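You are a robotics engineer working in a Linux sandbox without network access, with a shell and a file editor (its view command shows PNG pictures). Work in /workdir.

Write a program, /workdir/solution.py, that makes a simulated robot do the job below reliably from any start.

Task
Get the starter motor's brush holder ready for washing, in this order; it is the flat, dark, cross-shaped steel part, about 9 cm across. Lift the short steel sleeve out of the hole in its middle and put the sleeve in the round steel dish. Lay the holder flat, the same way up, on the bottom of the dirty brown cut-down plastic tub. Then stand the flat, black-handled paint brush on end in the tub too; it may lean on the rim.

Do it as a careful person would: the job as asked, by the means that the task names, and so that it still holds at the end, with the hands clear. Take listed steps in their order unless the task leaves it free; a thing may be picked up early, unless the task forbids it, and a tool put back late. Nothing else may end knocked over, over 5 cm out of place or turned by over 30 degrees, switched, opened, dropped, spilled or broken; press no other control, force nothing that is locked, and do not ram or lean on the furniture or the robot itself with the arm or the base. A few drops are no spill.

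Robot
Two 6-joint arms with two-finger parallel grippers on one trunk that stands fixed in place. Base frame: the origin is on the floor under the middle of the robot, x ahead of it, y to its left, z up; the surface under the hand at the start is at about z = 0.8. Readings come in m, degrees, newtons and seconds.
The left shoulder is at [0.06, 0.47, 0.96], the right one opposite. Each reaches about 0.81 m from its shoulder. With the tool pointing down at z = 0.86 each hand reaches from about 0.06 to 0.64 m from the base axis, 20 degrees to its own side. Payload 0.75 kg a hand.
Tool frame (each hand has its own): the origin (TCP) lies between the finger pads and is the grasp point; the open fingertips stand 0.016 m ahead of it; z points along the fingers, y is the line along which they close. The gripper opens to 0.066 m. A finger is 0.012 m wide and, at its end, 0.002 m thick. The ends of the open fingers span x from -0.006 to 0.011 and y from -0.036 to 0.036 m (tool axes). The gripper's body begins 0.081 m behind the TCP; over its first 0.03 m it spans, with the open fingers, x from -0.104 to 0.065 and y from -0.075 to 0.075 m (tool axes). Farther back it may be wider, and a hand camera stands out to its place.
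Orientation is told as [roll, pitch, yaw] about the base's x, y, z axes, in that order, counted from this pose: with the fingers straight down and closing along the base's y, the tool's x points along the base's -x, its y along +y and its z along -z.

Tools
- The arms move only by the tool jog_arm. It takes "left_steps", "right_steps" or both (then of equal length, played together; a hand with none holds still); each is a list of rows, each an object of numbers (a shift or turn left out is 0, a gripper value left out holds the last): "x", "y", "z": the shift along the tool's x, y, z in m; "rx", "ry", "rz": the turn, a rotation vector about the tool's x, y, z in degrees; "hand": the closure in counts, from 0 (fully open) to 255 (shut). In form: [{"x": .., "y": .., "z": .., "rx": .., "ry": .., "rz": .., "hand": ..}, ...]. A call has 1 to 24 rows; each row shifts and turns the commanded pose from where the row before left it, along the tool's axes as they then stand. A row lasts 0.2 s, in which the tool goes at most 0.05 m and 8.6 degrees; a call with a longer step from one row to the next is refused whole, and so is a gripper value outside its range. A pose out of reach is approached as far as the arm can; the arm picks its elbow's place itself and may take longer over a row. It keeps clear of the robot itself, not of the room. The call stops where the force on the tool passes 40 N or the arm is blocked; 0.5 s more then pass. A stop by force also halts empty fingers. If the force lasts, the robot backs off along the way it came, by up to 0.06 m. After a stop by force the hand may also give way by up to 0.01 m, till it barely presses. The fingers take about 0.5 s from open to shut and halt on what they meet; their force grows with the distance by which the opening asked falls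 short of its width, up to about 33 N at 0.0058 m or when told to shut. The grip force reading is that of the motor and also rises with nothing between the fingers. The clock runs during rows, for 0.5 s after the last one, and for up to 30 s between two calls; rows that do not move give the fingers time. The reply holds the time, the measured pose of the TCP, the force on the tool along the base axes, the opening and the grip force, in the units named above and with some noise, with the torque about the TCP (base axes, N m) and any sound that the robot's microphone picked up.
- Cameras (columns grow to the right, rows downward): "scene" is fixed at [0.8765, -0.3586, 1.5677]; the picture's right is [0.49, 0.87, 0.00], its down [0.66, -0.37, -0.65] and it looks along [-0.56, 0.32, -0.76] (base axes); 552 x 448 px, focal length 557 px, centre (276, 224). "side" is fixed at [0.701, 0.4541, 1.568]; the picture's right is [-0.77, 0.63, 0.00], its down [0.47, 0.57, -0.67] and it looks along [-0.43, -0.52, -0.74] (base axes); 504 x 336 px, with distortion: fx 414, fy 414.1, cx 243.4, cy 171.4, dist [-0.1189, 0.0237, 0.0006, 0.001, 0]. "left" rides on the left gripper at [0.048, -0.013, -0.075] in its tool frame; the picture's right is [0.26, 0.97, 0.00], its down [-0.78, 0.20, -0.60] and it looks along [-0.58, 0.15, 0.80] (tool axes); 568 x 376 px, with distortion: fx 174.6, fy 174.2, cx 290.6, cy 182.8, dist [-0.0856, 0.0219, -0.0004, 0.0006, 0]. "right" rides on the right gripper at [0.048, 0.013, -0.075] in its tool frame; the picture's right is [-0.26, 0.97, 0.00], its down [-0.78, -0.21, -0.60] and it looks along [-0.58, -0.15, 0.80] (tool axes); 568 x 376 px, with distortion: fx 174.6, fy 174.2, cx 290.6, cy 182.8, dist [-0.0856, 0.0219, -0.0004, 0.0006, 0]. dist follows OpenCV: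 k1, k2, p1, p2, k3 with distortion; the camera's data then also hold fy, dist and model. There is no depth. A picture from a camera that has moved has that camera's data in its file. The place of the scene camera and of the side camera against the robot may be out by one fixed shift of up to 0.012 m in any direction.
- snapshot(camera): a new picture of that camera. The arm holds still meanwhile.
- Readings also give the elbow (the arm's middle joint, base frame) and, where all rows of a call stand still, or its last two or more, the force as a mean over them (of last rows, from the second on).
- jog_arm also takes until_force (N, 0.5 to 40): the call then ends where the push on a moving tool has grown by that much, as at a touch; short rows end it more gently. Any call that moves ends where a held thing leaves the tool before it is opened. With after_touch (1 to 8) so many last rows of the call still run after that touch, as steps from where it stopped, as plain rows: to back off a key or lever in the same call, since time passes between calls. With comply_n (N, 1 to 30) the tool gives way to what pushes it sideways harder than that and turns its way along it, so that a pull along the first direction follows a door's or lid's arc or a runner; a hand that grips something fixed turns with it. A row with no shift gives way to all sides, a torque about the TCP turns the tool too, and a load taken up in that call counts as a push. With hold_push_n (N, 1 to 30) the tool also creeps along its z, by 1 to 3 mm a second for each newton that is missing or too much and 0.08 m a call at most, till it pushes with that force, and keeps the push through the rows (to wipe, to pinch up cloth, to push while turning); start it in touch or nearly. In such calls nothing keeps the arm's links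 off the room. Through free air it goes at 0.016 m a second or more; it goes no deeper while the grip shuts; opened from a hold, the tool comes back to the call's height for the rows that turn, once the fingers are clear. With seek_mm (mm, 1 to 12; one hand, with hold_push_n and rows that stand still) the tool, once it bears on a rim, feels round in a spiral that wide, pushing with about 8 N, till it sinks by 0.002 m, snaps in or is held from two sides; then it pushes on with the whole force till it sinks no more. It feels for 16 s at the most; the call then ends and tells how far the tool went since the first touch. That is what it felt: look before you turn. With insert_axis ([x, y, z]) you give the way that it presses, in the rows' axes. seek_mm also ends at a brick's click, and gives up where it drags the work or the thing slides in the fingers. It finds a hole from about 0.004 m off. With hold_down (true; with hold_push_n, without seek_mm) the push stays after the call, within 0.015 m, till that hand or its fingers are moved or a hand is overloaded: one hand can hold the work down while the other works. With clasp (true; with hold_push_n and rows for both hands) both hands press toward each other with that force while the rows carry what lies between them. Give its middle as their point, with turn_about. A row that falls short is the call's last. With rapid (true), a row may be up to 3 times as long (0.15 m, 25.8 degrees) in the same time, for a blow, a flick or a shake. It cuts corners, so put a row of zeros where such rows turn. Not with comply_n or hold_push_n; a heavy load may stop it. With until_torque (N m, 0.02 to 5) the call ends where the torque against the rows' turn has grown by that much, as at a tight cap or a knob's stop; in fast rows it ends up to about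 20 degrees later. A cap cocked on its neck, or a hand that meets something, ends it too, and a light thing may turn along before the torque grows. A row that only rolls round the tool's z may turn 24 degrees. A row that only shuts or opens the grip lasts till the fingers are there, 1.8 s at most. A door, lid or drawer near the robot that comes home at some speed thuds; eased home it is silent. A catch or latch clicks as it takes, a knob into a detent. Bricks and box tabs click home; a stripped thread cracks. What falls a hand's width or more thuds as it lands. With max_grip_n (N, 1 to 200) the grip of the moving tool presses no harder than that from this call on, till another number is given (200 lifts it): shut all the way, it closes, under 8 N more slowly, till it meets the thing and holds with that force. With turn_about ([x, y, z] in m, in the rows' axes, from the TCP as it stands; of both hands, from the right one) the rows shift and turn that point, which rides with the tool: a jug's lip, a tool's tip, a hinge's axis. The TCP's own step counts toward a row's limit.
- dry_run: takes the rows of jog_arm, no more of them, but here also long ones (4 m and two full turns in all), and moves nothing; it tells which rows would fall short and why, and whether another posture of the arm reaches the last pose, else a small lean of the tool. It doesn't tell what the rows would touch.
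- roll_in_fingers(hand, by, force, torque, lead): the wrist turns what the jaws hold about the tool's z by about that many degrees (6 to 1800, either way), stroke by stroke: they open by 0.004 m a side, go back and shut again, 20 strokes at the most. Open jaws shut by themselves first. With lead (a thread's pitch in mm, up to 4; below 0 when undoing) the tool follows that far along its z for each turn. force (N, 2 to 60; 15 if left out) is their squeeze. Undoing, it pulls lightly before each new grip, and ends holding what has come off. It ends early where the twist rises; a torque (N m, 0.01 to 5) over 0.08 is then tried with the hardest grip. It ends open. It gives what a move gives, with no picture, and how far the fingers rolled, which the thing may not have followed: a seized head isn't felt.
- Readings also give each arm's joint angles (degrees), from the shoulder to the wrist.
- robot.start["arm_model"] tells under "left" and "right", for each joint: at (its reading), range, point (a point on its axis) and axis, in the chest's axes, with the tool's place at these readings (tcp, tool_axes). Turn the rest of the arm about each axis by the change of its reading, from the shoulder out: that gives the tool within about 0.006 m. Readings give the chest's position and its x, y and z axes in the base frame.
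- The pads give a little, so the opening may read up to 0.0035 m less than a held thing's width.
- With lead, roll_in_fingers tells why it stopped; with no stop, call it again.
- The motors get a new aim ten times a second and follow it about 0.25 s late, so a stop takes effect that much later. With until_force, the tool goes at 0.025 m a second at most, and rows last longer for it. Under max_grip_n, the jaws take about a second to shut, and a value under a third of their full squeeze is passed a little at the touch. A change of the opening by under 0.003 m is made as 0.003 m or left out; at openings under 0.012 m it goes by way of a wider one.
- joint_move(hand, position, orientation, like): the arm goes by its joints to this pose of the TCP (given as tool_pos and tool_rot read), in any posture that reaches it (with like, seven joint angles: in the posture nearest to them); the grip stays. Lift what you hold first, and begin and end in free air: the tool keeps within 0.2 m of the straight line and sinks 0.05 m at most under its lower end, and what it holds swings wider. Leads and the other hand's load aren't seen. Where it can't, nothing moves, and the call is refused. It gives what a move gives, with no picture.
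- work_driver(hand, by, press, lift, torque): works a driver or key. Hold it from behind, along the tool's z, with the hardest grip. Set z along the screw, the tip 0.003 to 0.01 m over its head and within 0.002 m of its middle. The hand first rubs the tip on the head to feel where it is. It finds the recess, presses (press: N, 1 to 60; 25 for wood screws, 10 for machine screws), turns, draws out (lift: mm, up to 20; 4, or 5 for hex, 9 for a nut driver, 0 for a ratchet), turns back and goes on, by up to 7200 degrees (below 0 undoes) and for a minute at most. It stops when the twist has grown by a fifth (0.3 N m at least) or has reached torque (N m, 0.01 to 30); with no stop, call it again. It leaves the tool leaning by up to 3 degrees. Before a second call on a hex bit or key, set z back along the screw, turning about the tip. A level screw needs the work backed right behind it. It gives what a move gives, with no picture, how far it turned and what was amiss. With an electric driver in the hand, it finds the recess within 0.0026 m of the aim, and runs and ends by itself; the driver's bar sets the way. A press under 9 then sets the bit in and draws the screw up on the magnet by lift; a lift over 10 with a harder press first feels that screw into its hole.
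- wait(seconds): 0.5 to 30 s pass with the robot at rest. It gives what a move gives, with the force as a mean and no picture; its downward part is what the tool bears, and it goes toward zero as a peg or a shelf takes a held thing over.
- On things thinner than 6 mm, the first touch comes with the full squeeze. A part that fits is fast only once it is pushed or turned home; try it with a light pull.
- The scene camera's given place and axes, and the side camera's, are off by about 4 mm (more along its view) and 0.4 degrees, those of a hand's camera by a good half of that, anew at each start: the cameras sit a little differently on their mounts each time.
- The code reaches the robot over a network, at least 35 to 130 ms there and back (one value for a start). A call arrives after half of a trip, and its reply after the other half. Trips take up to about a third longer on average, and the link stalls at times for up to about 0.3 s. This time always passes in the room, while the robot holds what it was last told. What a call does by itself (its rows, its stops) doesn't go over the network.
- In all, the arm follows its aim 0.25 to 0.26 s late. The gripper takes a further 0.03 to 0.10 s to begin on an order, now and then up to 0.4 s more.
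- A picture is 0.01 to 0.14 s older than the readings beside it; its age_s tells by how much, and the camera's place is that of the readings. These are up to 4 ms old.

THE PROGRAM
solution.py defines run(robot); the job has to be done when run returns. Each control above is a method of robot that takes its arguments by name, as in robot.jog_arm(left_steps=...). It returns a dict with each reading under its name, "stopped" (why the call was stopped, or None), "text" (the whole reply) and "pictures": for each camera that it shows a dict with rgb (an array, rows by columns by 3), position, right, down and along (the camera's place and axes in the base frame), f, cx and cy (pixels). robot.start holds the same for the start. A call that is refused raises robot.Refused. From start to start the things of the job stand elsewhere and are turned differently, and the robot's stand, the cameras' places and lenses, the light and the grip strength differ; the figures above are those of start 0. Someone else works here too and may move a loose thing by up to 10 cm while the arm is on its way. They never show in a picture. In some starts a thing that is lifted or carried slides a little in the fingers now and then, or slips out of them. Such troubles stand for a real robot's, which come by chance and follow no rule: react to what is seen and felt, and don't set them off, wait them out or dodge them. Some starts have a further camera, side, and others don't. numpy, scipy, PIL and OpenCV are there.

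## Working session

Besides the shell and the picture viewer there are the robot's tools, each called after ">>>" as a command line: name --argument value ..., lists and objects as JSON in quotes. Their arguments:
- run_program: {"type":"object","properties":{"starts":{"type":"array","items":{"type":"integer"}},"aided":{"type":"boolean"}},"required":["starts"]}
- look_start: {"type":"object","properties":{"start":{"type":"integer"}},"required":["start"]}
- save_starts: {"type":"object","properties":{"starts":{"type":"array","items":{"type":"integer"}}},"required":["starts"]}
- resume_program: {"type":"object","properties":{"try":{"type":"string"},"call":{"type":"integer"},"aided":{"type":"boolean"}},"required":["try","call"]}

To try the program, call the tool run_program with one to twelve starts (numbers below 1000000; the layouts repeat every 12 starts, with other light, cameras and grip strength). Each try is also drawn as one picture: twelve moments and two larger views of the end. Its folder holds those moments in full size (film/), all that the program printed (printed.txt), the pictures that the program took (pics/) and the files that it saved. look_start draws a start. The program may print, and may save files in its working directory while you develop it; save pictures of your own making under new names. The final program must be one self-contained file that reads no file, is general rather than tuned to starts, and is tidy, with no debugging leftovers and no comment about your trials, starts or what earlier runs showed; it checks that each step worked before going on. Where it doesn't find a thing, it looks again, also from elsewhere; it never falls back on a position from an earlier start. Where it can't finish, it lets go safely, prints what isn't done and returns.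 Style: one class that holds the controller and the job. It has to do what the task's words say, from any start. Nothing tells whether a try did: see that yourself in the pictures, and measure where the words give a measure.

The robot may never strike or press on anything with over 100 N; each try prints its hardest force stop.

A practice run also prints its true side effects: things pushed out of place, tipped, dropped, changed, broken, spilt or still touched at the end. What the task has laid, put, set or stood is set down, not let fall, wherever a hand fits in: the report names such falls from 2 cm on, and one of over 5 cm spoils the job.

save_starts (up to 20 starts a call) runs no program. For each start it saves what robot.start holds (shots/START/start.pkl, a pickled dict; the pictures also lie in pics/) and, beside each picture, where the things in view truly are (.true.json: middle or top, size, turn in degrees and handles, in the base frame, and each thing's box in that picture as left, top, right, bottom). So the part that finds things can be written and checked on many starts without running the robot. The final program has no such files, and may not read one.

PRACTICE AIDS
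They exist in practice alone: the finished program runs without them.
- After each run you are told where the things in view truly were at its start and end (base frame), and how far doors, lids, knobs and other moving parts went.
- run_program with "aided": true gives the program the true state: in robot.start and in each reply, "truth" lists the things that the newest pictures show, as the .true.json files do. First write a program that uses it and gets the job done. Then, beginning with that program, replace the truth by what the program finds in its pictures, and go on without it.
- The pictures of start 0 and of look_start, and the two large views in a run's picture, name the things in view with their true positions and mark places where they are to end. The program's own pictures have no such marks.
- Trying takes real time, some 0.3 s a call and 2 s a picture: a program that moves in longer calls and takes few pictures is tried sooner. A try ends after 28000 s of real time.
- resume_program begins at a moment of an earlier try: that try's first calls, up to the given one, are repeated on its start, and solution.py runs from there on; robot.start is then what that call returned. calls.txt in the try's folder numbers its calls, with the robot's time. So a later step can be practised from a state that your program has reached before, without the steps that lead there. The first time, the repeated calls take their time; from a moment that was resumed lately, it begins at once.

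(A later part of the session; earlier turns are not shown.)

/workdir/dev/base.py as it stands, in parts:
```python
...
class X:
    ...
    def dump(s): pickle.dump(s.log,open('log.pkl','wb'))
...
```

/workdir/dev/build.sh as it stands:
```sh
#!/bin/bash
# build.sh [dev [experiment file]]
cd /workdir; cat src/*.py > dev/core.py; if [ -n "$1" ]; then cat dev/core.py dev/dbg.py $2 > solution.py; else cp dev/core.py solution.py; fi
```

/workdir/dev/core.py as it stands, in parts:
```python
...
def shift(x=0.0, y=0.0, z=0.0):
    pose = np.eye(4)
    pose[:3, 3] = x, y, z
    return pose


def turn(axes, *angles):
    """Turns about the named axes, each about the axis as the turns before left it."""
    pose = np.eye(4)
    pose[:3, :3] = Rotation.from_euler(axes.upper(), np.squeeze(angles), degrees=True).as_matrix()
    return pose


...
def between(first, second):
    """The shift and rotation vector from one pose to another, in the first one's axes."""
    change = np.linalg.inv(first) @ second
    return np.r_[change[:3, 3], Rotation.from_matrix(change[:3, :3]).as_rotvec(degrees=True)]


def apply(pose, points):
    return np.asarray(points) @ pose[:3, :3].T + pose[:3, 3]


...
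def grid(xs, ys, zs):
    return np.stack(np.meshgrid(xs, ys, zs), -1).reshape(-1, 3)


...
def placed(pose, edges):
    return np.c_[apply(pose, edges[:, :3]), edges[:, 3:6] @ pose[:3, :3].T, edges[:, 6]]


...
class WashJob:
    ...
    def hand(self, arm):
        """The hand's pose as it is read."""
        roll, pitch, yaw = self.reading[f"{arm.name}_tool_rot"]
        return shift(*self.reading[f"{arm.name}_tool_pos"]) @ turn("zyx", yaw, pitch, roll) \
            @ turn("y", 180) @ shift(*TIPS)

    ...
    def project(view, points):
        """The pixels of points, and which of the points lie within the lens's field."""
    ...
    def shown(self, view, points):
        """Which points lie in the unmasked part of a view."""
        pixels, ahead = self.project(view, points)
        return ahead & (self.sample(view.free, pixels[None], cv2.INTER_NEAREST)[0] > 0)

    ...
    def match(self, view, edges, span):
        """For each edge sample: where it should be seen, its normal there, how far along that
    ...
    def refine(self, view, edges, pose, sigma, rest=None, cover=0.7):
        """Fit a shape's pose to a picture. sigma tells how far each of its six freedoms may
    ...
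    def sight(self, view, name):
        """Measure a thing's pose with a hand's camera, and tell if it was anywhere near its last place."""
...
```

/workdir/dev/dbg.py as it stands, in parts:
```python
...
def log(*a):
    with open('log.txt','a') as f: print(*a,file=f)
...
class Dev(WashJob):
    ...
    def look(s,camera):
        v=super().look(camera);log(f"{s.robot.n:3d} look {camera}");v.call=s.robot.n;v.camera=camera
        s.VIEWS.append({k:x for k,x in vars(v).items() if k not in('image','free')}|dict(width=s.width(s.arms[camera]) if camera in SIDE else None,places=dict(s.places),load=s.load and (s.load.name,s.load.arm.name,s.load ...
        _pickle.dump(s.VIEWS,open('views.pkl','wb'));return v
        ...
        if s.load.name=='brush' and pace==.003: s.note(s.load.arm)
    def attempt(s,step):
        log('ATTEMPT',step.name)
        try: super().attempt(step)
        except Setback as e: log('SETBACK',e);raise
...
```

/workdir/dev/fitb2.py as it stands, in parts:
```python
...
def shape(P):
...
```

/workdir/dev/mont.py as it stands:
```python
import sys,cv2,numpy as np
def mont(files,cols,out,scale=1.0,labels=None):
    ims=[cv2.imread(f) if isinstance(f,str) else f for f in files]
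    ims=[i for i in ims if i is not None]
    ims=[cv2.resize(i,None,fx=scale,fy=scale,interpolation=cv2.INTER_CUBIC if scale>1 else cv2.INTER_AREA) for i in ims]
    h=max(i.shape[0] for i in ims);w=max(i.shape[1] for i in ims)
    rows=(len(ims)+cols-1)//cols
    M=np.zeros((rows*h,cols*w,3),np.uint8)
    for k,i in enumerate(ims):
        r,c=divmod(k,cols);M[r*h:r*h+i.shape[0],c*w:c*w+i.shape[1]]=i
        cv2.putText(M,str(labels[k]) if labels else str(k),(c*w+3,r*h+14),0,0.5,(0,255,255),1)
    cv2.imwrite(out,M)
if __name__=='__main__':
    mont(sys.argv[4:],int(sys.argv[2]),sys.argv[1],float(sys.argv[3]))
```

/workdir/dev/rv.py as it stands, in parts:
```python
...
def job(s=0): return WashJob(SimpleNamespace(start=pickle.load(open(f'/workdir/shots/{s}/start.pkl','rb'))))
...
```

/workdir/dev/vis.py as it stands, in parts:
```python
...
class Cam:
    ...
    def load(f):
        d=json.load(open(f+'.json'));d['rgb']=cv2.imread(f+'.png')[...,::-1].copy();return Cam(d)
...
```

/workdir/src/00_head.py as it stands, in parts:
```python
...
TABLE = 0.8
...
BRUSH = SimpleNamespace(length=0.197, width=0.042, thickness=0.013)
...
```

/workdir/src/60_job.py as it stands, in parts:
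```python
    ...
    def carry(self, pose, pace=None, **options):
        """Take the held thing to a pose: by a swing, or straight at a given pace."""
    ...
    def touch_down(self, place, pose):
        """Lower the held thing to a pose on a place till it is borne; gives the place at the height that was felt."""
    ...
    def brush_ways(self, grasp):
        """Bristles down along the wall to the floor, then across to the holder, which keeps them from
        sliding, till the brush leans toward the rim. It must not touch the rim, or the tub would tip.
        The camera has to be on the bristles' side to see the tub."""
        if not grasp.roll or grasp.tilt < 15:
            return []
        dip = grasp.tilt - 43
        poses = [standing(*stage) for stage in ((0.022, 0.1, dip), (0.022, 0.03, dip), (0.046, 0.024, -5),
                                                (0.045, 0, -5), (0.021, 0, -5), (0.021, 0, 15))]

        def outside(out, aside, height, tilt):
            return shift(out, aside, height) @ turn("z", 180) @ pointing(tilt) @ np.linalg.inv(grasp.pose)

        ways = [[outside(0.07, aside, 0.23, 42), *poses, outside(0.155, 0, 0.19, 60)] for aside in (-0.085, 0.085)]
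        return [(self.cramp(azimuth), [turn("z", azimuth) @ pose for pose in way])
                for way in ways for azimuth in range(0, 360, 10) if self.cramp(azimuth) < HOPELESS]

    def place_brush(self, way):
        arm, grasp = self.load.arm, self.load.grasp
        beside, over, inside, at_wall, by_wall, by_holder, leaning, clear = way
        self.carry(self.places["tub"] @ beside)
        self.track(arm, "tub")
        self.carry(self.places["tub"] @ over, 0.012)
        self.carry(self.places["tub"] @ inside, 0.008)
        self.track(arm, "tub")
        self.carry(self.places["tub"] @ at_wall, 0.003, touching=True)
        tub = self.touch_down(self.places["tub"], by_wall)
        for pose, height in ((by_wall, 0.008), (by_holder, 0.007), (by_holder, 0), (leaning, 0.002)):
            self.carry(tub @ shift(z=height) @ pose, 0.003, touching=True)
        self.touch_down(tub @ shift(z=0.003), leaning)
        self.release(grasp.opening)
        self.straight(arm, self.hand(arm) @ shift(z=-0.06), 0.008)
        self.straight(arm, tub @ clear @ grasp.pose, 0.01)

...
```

```bash
cd /workdir && cat > dev/t_hand2.py <<'E'
import sys,time;sys.path.insert(0,'/workdir/dev')
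from rv import *
j=job();R=pickle.load(open('/tmp/hand.pkl','rb'));E=j.shapes['brush']
def inhand(v):
    B=v.hand@v.load[2];G=shift(-.04,0,.006);Eg=placed(np.linalg.inv(G),E);rest=B@G
    fits=[j.refine(v,Eg,rest@shift(x,0,z)@turn('yz',p,w),[.006,.001,.004,2,5,3],rest=rest,cover=.6) for x,z,p in grid((-.008,-.004,0,.004,.008),(-.003,.003),(-6,-3,0,3,6)) for w in (0,)]
    fits.sort(key=lambda f:-f[1]);return fits[0][0]@np.linalg.inv(G),fits[0][1],between(rest,fits[0][0])
def lean(tub,B,u): return np.degrees(np.arcsin(-(np.linalg.inv(tub)@B)[:2,0]@u))
O=[];ims=[]
for run,rows in R:
    o=[]
    for r in rows:
        v=r['v'];B=v.hand@v.load[2];t=time.time();F,q,d=inhand(v)
        o.append([lean(r['tub'],B,r['u'])-r['true_lean'],lean(r['tub'],F,r['u'])-r['true_lean'],q,*(1e3*d[:3]),d[4],
          *[1e3*(apply(np.linalg.inv(r['tub'])@P,(0,0,.0065))-r['true_centre'])[2] for P in(B,F)],
          *[1e3*(apply(np.linalg.inv(r['tub'])@P,(0,0,.0065))-r['true_centre'])[:2]@r['u'] for P in(B,F)]])
        if len(ims)<4 and len(O)%7==0:
            im=cv2.resize(v.bgr[:260,140:440],None,fx=2,fy=2,interpolation=cv2.INTER_CUBIC)
            for p in j.project(v,apply(F,E[:,:3]))[0]: cv2.circle(im,(int(2*(p[0]-140)+1),int(2*p[1]+1)),1,(0,255,0),-1)
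            ims.append(im)
    O.append(o)
O=np.array(O);np.save('/tmp/O.npy',O);print('time',time.time()-t)
np.set_printoptions(precision=2)
print('leanerr before,after,q,dx,dy,dz,dpitch,zerr before,after,rerr before,after')
for k in (0,1): print(O[:,k].mean(0),'\n',O[:,k].std(0))
print(np.sort(O[:,1,1]).round(1))
cv2.imwrite('/tmp/m.png',np.vstack([np.hstack(ims[:2]),np.hstack(ims[2:4])]))
E
python dev/t_hand2.py
```

```text
time 0.045065879821777344
leanerr before,after,q,dx,dy,dz,dpitch,zerr before,after,rerr before,after
[-1.73 -4.64  0.24 -6.21  0.11  1.23 -2.91  0.93  7.81 -3.77 -2.56] 
 [2.78 3.55 0.13 3.05 0.69 3.07 3.18 5.34 5.32 4.11 5.47]
[-0.89 -4.32  0.26 -6.04  0.14  1.22 -3.43 -2.26  4.28 -1.73  0.73] 
 [2.72 4.58 0.12 2.82 0.66 2.76 3.3  3.45 4.5  3.44 5.9 ]
[-15.  -13.3 -12.1 -11.2 -10.4  -9.7  -9.4  -8.7  -8.5  -8.2  -7.5  -7.4  -7.4  -6.8  -6.8  -6.6  -6.4  -6.4  -6.3  -6.   -5.6  -5.5  -5.2  -4.9  -4.8  -4.7  -4.5  -4.3  -4.   -3.9  -3.8  -3.5  -3.4
  -3.2  -2.8  -2.4  -2.   -1.8  -1.6  -1.4  -0.4  -0.2  -0.1   0.1   0.7   1.1   1.3   1.8   2.2   2.7   4.6   9.1]
```

View /tmp/m.png

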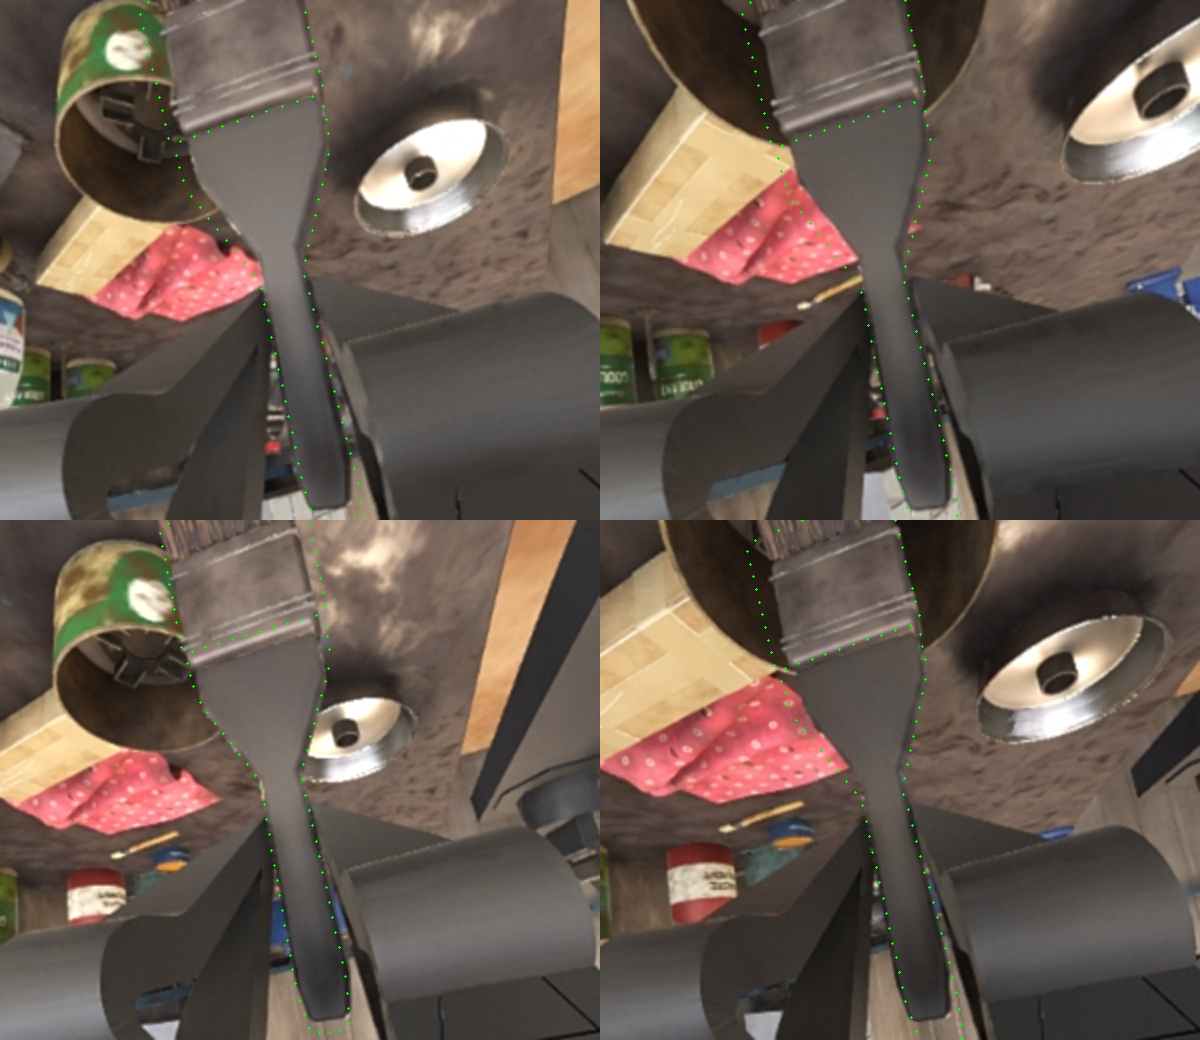

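```bash
cd /workdir && cat > dev/t_hand3.py <<'E'
import sys,time,copy;sys.path.insert(0,'/workdir/dev')
from rv import *
j=job();R=pickle.load(open('/tmp/hand.pkl','rb'));E=j.shapes['brush']
def shrink(v,f):
    w=copy.copy(v);w.image=cv2.resize(v.image,None,fx=1/f,fy=1/f,interpolation=cv2.INTER_AREA);w.free=cv2.resize(v.free,w.image.shape[1::-1],interpolation=cv2.INTER_NEAREST)
    w.focal=v.focal/f;w.centre=(v.centre+.5)/f-.5;return w
G=shift(-.04,0,.006)
def inhand(v,E,sig=[.008,.002,.005,3,5,4]):
    Eg=placed(np.linalg.inv(G),E);rest=v.hand@v.load[2]@G;w=shrink(v,2)
    fits=[j.refine(w,Eg,rest@shift(x,0,z)@turn('z',t),sig,rest=rest,cover=.6) for x,z,t in grid((-.008,-.004,0,.004,.008),(-.008,-.004,0,.004),(-3,0,3))]
    fits.sort(key=lambda f:-f[1])
    P,q=max((j.refine(v,Eg,f[0],sig,rest=rest,cover=.6) for f in fits[:4]),key=lambda f:f[1])
    return P@np.linalg.inv(G),q,between(rest,P)
def lean(tub,B,u): return np.degrees(np.arcsin(-(np.linalg.inv(tub)@B)[:2,0]@u))
def go(E,show=False,**k):
  O=[];ims=[]
  for run,rows in R:
    o=[]
    for r in rows:
        v=r['v'];B=v.hand@v.load[2];F,q,d=inhand(v,E,**k);r['F']=F;r['q']=q
        o.append([lean(r['tub'],B,r['u'])-r['true_lean'],lean(r['tub'],F,r['u'])-r['true_lean'],q,*(1e3*d[:3]),d[4],
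          *[1e3*(apply(np.linalg.inv(r['tub'])@P,(0,0,.0065))-r['true_centre'])[2] for P in(B,F)],
          *[1e3*(apply(np.linalg.inv(r['tub'])@P,(0,0,.0065))-r['true_centre'])[:2]@r['u'] for P in(B,F)]])
        if len(ims)<2 and len(O)%7==0 and r is rows[0]:
            im=cv2.resize(v.bgr[:270,200:360],None,fx=3,fy=3,interpolation=cv2.INTER_CUBIC)
            for p in j.project(v,apply(F,E[:,:3]))[0]: cv2.circle(im,(int(3*(p[0]-200)+1.5),int(3*p[1]+1.5)),1,(0,255,0),-1)
            ims.append(im)
    O.append(o)
  O=np.array(O);np.set_printoptions(precision=2)
  print('leanerr before,after,q,dx,dy,dz,dpitch,zerr before,after,rerr before,after')
  for k in (0,1): print(O[:,k].mean(0),'\n',O[:,k].std(0))
  print('between looks',np.std(O[:,0,6]-O[:,1,6]))
  if show: cv2.imwrite('/tmp/m.png',np.hstack(ims))
  return O
if __name__=='__main__':
    O=go(E,True);pickle.dump(R,open('/tmp/hand2.pkl','wb'))
E
python dev/t_hand3.py
```

```text
leanerr before,after,q,dx,dy,dz,dpitch,zerr before,after,rerr before,after
[-1.73 -1.72  0.16 -7.18 -0.1  -0.5  -0.01  0.93  7.63 -3.77 -6.36] 
 [2.78 4.87 0.15 4.19 1.62 5.68 3.58 5.34 8.33 4.11 7.55]
[-0.89 -0.12  0.14 -5.39 -0.36 -0.07  0.76 -2.26  2.75 -1.73 -3.26] 
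 [2.72 4.07 0.15 3.43 1.35 5.74 3.33 3.45 4.67 3.44 7.87]
between looks 5.388614686642566
```

View /tmp/m.png

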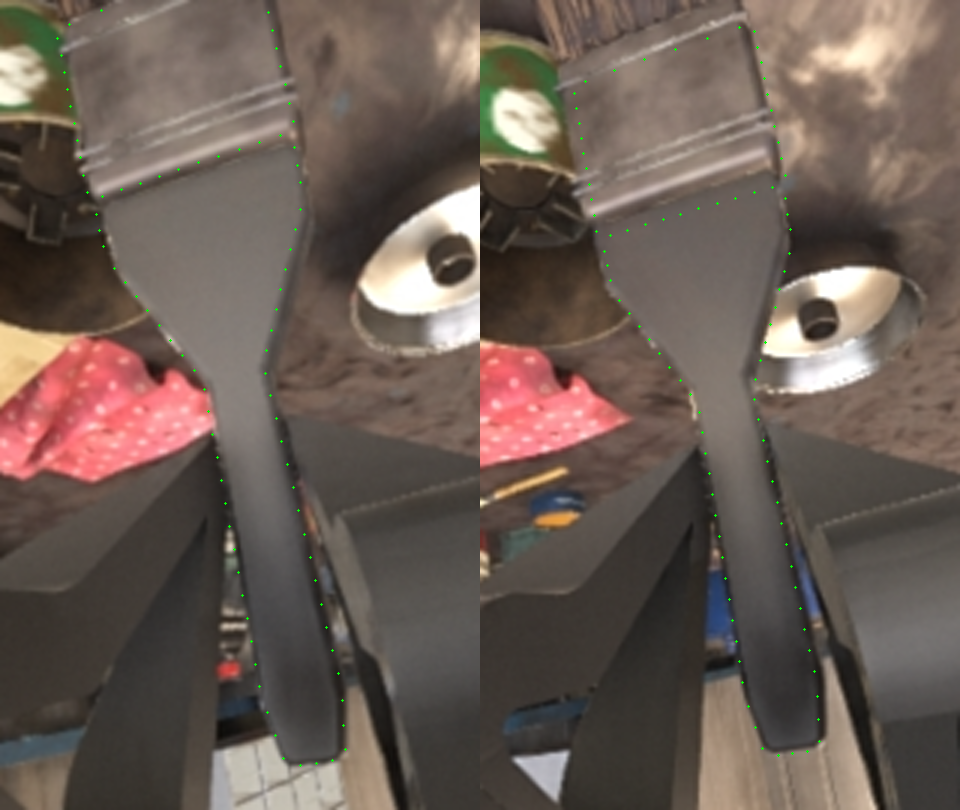

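```bash
cd /workdir && sed -i "s/    Eg=placed(np.linalg.inv(G),E);rest/    v.free[4:-4,4:-4]=1;Eg=placed(np.linalg.inv(G),E);rest/" dev/t_hand3.py && cat > dev/t_hand4.py <<'E'
from t_hand3 import *
O=go(E);pickle.dump(R,open('/tmp/hand2.pkl','wb'))
# mean residual (mm) per model edge sample, over good fits
res=[[] for _ in E]
for run,rows in R:
    for r in rows:
        if r['q']<.4: continue
        v=r['v'];P=placed(r['F'],E);ok=j.shown(v,P[:,:3]);px,n,off,st=j.match(v,P,5)
        nl=np.cross([0,0,1],E[:,3:6]);d=((j.project(v,apply(r['F'],E[:,:3]+.001*nl))[0]-px)*n).sum(1)
        for i in np.flatnonzero(ok): res[i].append(off[i]/d[i])
print(' '.join(f"({1e3*e[0]:.0f},{1e3*e[1]:.0f}){np.median(x):.1f}~{1.5*np.median(np.abs(x-np.median(x))):.1f}" for e,x in list(zip(E,res))[::2] if len(x)>10))
E
cd dev; python t_hand4.py
```

```text
leanerr before,after,q,dx,dy,dz,dpitch,zerr before,after,rerr before,after
[-1.73 -0.97  0.7   0.28 -0.26 -1.28  0.76  0.93  0.31 -3.77 -5.37] 
 [2.78 3.23 0.05 3.17 0.6  2.99 4.15 5.34 4.31 4.11 4.13]
[-0.89 -1.61  0.71  0.23 -0.04 -2.23 -0.72 -2.26 -2.62 -1.73 -3.34] 
 [2.72 2.62 0.05 3.25 0.38 1.82 3.12 3.45 1.84 3.44 2.48]
between looks 3.4698628419072377
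(-98,-6)0.7~0.7 (-89,-7)-0.3~0.6 (-94,6)0.4~0.6 (-84,-7)-0.4~0.4 (-75,-7)-0.5~0.7 (-67,-7)-0.4~0.5 (-58,-7)-0.3~0.4 (-50,-6)-0.3~0.4 (-41,-6)-0.3~0.8 (-32,-6)0.0~0.8 (-84,7)0.4~0.7 (-75,7)0.3~0.4 (-67,7)0.3~0.4 (-58,7)0.1~0.4 (-50,6)-0.3~0.9 (-41,6)0.0~0.8 (-32,6)0.3~0.7 (-24,-7)0.1~0.8 (-17,-10)-0.1~0.7 (-10,-14)-0.4~0.8 (-3,-17)-0.6~0.6 (-24,7)0.1~0.6 (-17,10)0.3~0.5 (-10,14)0.4~0.4 (-3,17)0.5~0.5 (5,-20)0.4~0.4 (12,-20)0.3~0.8 (8,20)-0.3~0.4 (17,-21)0.0~0.6 (25,-21)-0.3~0.4 (32,-21)0.1~0.4 (40,-21)-0.1~0.4 (48,-21)-0.3~0.5 (17,21)0.0~0.2 (25,21)0.9~0.5 (32,21)0.0~0.2 (40,21)-0.1~0.3 (48,21)0.0~1.0 (-100,-3)-0.2~0.2 (-100,3)-0.1~0.2 (15,-14)0.0~0.2 (15,-6)0.0~0.2 (15,2)0.0~0.2 (15,10)0.0~0.2 (15,18)0.0~0.2 (54,-11)-0.2~3.3 (54,4)0.0~1.2 (54,18)0.6~1.6
```

```bash
cd /workdir && python - <<'E'
def sub(f,a,b):
    p='src/'+f;s=open(p).read();assert s.count(a)==1,(f,a,s.count(a));open(p,'w').write(s.replace(a,b))
sub('60_job.py','''(0.045, 0, -5), (0.021, 0, -5), (0.021, 0, 15))]''','''(0.045, 0, -5), (0.02, 0, -5), (0.02, 0, 11))]''')
sub('60_job.py','''        for pose, height in ((by_wall, 0.008), (by_holder, 0.007), (by_holder, 0), (leaning, 0.002)):
            self.carry(tub @ shift(z=height) @ pose, 0.003, touching=True)
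        self.touch_down(tub @ shift(z=0.003), leaning)
''','''        for pose, height in ((by_wall, 0.005), (by_holder, 0.004), (by_holder, -0.002)):
            self.carry(tub @ shift(z=height) @ pose, 0.003, touching=True)
        self.lean_out(tub @ shift(z=0.002) @ leaning)
''')
sub('60_job.py','''    def place_brush(self, way):
''','''    def lean_out(self, pose):
        """Tilt the brush about its foot till the grip is seen over the tub's rim. That tells its true
        lean, however it sits in the fingers: less could let it fall back, more would tip the tub."""
        arm, foot = self.load.arm, shift(BRUSH.length / 2, 0, BRUSH.thickness / 2)
        lever = foot[0, 3] - self.load.grasp.pose[0, 3]
        self.carry(pose, 0.003, touching=True)
        for _ in range(4):
            if not self.sight(self.look(arm.name), "tub"):
                return
            lack = GRIP_OUT - np.hypot(*between(self.places["tub"], self.hand(arm))[:2])
            if abs(lack) < 0.002:
                return
            pose = pose @ foot @ turn("y", np.clip(np.degrees(lack / lever), -4, 4)) @ np.linalg.inv(foot)
            self.carry(pose, 0.003, touching=True)

    def place_brush(self, way):
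''')
sub('00_head.py','''YAWS =''','''GRIP_OUT = 0.052                        # and how far out its grip is when it leans well
YAWS =''')
s=open('dev/dbg.py').read()
s=s.replace("    def attempt(s,step):",'''    def sight(s,view,name):
        r=super().sight(view,name)
        if s.load and s.load.name=='brush' and 'brush' in s.robot.TR:
            T=s.robot.TR;b=T['brush'];g=between(s.places['tub'],s.hand(s.load.arm))[:3];y=np.radians(b['yaw']);h=abs(np.cos(np.radians(b['tilt'])))
            top=np.array([-np.cos(y)*h,-np.sin(y)*h,np.sqrt(1-h*h)]);c=np.array(b['centre'])-[*T['tub']['centre'][:2],TABLE];tg=c+.04*top;f=c-.0985*top;u=tg[:2]/np.hypot(*tg[:2])
            if g[2]<.16: log(f"   GRIP {'ok' if r else 'LOST'} seen {1e3*np.hypot(*g[:2]):.0f}/{1e3*g[2]:.0f} true {1e3*np.hypot(*tg[:2]):.0f}/{1e3*tg[2]:.0f} L{np.degrees(np.arcsin(top[:2]@u)):.0f} f{1e3*f[:2]@u:.0f} z{1e3*(b['foot_top_z'][0]-.804):.0f} t{T['tub']['tilt']}")
        return r
    def attempt(s,step):''')
open('dev/dbg.py','w').write(s)
E
cat > dev/gr.sh <<'E'
#!/bin/bash
for d in /workdir/runs/$1_*; do echo "$(basename $d | sed 's/.*start//'): $(grep -E -B2 "GRIP" $d/log.txt | grep -E "GRIP|find tub" | sed -E 's/ *find tub r0.03 ([0-9.]*).*/q\1/; s/ *find tub r0.14.*/W/; s/ *GRIP (ok )?seen//; s/true/T/' | tr '\n' ' ' | sed 's/ q/ | q/g') => $(grep 'TRUE brush' $d/log.txt | tail -1 | sed -E 's/.*tilt ([0-9]*) z \[([0-9.]*).*/\1 \2/')"; done
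E
chmod +x dev/gr.sh; dev/build.sh dev
```

```text
(no output)
```

>>> run_program --starts '[117,119,116,121]' --aided true

```text
start 117: the program ran to its end; ended at 157 s after 82 calls; force stops 0; side effects: none; picture: runs/028_start117/film.png
truly, at the start (base frame, m): keeper sleeve middle [0.41, -0.05, 0.809], turned -90.0 degrees; dish top [0.517, 0.22, 0.814], turned -38.0 degrees; brush holder middle [0.41, -0.05, 0.806], turned -90.0 degrees; paint brush middle [0.432, -0.306, 0.806], turned -43.0 degrees; cut-down tub middle [0.55, -0.03, 0.837], turned -90.0 degrees; steel parts dish middle [0.517, 0.22, 0.821], turned -38.0 degrees; scrap of emery cloth middle [0.662, -0.215, 0.806], its own corners [[0.646, -0.172, 0.805], [0.642, -0.257, 0.807], [0.679, -0.258, 0.806], [0.682, -0.174, 0.807]], 94% lying open; carbon brush middle [0.678, -0.308, 0.811], turned -80.0 degrees; carbon brush middle [0.69, -0.272, 0.811], turned 10.0 degrees; starter armature middle [0.741, -0.11, 0.834], turned -131.0 degrees; solenoid plunger middle [0.722, -0.205, 0.813], turned -80.0 degrees
truly, at the end (base frame, m): keeper sleeve middle [0.517, 0.216, 0.823], turned -71.0 degrees; dish top [0.517, 0.22, 0.814], turned -38.0 degrees; brush holder middle [0.55, -0.01, 0.81], turned -52.0 degrees; wash tub top [0.544, -0.022, 0.804], turned -91.0 degrees; paint brush middle [0.528, -0.068, 0.901], turned 74.0 degrees; cut-down tub middle [0.544, -0.022, 0.837], turned -91.0 degrees; steel parts dish middle [0.517, 0.22, 0.821], turned -38.0 degrees
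truly, parts that move: centre plate turns from 0 (shut) to 360 (open) degrees: 0 at the start, 0 to 0 on the way, 0 at the end; shift fork turns from 0 (shut) to 22 (open) degrees: -0 at the start, -0 to -0 on the way, -0 at the end; drive pinion slides from 0 (shut) to 15 (open) mm: -0 at the start, -0 to -0 on the way, -0 at the end; tester switch turns from -18 (shut) to 18 (open) degrees: -17.9 at the start, -17.9 to -17.9 on the way, -17.9 at the end; growler switch turns from -18 (shut) to 18 (open) degrees: -17.9 at the start, -17.9 to -17.9 on the way, -17.9 at the end; spring coil slides from 0 (shut) to 5 (open) mm: 0 at the start, 0 to 0 on the way, 0 at the end

start 119: the program ran to its end; ended at 158 s after 79 calls; force stops 0; side effects: none; picture: runs/028_start119/film.png
truly, at the start (base frame, m): keeper sleeve middle [0.41, 0.0, 0.809], turned -90.0 degrees; dish top [0.345, 0.269, 0.814], turned 178.0 degrees; brush holder middle [0.41, 0.0, 0.806], turned -90.0 degrees; paint brush middle [0.386, -0.168, 0.806], turned -56.0 degrees; cut-down tub middle [0.55, 0.02, 0.837], turned -90.0 degrees; steel parts dish middle [0.345, 0.269, 0.821], turned 178.0 degrees
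truly, at the end (base frame, m): keeper sleeve middle [0.343, 0.267, 0.823], turned -82.0 degrees; dish top [0.345, 0.269, 0.814], turned 178.0 degrees; brush holder middle [0.568, 0.019, 0.81], turned -56.0 degrees; wash tub top [0.553, 0.02, 0.804], turned -89.0 degrees; paint brush middle [0.51, 0.002, 0.902], turned 20.0 degrees; cut-down tub middle [0.553, 0.02, 0.837], turned -89.0 degrees; steel parts dish middle [0.345, 0.269, 0.821], turned 178.0 degrees
truly, parts that move: centre plate turns from 0 (shut) to 360 (open) degrees: 0 at the start, 0 to 0 on the way, 0 at the end; shift fork turns from 0 (shut) to 22 (open) degrees: -0 at the start, -0 to -0 on the way, -0 at the end; drive pinion slides from 0 (shut) to 15 (open) mm: -0 at the start, -0 to -0 on the way, -0 at the end; tester switch turns from -18 (shut) to 18 (open) degrees: -17.9 at the start, -17.9 to -17.9 on the way, -17.9 at the end; spring coil slides from 0 (shut) to 5 (open) mm: 0 at the start, 0 to 0 on the way, 0 at the end

start 116: the program ran to its end; ended at 168 s after 86 calls; force stops 0; side effects: none; picture: runs/028_start116/film.png
truly, at the start (base frame, m): keeper sleeve middle [0.46, 0.0, 0.809], turned -90.0 degrees; dish top [0.525, 0.21, 0.814], turned -122.0 degrees; brush holder middle [0.46, 0.0, 0.806], turned -90.0 degrees; wash tub top [0.584, -0.056, 0.804], turned -9.0 degrees; paint brush middle [0.469, -0.269, 0.806], turned -174.0 degrees; cut-down tub middle [0.584, -0.056, 0.837], turned -9.0 degrees; steel parts dish middle [0.525, 0.21, 0.821], turned -122.0 degrees; scrap of emery cloth middle [0.712, -0.165, 0.806], its own corners [[0.696, -0.122, 0.805], [0.692, -0.207, 0.807], [0.729, -0.208, 0.806], [0.732, -0.124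, 0.807]], 94% lying open
truly, at the end (base frame, m): keeper sleeve middle [0.527, 0.21, 0.823], turned -56.0 degrees; dish top [0.525, 0.21, 0.814], turned -122.0 degrees; brush holder middle [0.583, -0.046, 0.81], turned -62.0 degrees; wash tub top [0.574, -0.056, 0.804], turned -12.0 degrees; paint brush middle [0.547, -0.097, 0.901], turned 62.0 degrees; cut-down tub middle [0.574, -0.056, 0.837], turned -12.0 degrees; steel parts dish middle [0.525, 0.21, 0.821], turned -122.0 degrees
truly, parts that move: centre plate turns from 0 (shut) to 360 (open) degrees: 0 at the start, 0 to 0 on the way, 0 at the end; shift fork turns from 0 (shut) to 22 (open) degrees: -0 at the start, -0 to -0 on the way, -0 at the end; drive pinion slides from 0 (shut) to 15 (open) mm: -0 at the start, -0 to -0 on the way, -0 at the end; spring coil slides from 0 (shut) to 5 (open) mm: 0 at the start, 0 to 0 on the way, 0 at the end

start 121: the program ran to its end; ended at 174 s after 86 calls; force stops 0; side effects: none; picture: runs/028_start121/film.png
truly, at the start (base frame, m): keeper sleeve middle [0.41, -0.1, 0.809], turned -90.0 degrees; dish top [0.46, 0.146, 0.814], turned -27.0 degrees; brush holder middle [0.41, -0.1, 0.806], turned -90.0 degrees; wash tub top [0.532, -0.088, 0.804], turned -91.0 degrees; paint brush middle [0.525, -0.328, 0.806], turned 136.0 degrees; cut-down tub middle [0.532, -0.088, 0.837], turned -91.0 degrees; steel parts dish middle [0.46, 0.146, 0.821], turned -27.0 degrees; scrap of emery cloth middle [0.662, -0.265, 0.806], its own corners [[0.646, -0.222, 0.805], [0.642, -0.307, 0.807], [0.679, -0.308, 0.806], [0.682, -0.224, 0.807]], 94% lying open
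truly, at the end (base frame, m): keeper sleeve middle [0.459, 0.145, 0.823], turned -80.0 degrees; dish top [0.46, 0.146, 0.814], turned -27.0 degrees; brush holder middle [0.538, -0.063, 0.81], turned -54.0 degrees; wash tub top [0.525, -0.068, 0.804], turned -78.0 degrees; paint brush middle [0.476, -0.062, 0.901], turned 3.0 degrees; cut-down tub middle [0.525, -0.068, 0.837], turned -78.0 degrees; steel parts dish middle [0.46, 0.146, 0.821], turned -27.0 degrees
truly, parts that move: centre plate turns from 0 (shut) to 360 (open) degrees: 0 at the start, 0 to 0 on the way, 0 at the end; shift fork turns from 0 (shut) to 22 (open) degrees: -0 at the start, -0 to -0 on the way, -0 at the end; drive pinion slides from 0 (shut) to 15 (open) mm: -0 at the start, -0 to -0 on the way, -0 at the end; spring coil slides from 0 (shut) to 5 (open) mm: 0 at the start, 0 to 0 on the way, 0 at the end; plier handle turns from 0 (shut) to 42 (open) degrees: 24.1 at the start, 24.1 to 24.1 on the way, 24.1 at the end
```

```bash
cd /workdir && dev/gr.sh 028
```

```text
116: q1.22 W  41/155 T 34/158 L26 f-27 z27 t0 | q1.64  44/143 T 48/142 L9 f27 z0 t0 | q1.50  49/142 T 55/141 L12 f26 z-1 t0 | q1.52  47/140 T 55/141 L12 f26 z-1 t0 | q1.50  55/142 T 61/140 L15 f25 z0 t0  => 103 0.803
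117: q1.73  8/155 T 10/161 L-4 f19 z17 t0 | q1.63  48/138 T 54/141 L11 f28 z0 t0 | q1.75  50/137 T 55/141 L12 f26 z0 t0 | q1.68  50/137 T 55/141 L12 f26 z0 t0  => 103 0.804
119: q1.56  49/143 T 52/142 L8 f33 z0 t0 | q1.65  51/142 T 54/141 L10 f30 z-1 t0  => 100 0.803
121: q1.40  43/139 T 50/143 L6 f36 z-1 t0 | q1.58  48/139 T 55/141 L10 f32 z-1 t1 | q1.34 W  50/138 T 58/141 L12 f29 z-1 t1 | q1.37  51/138 T 58/141 L12 f29 z-1 t1  => 102 0.803
```

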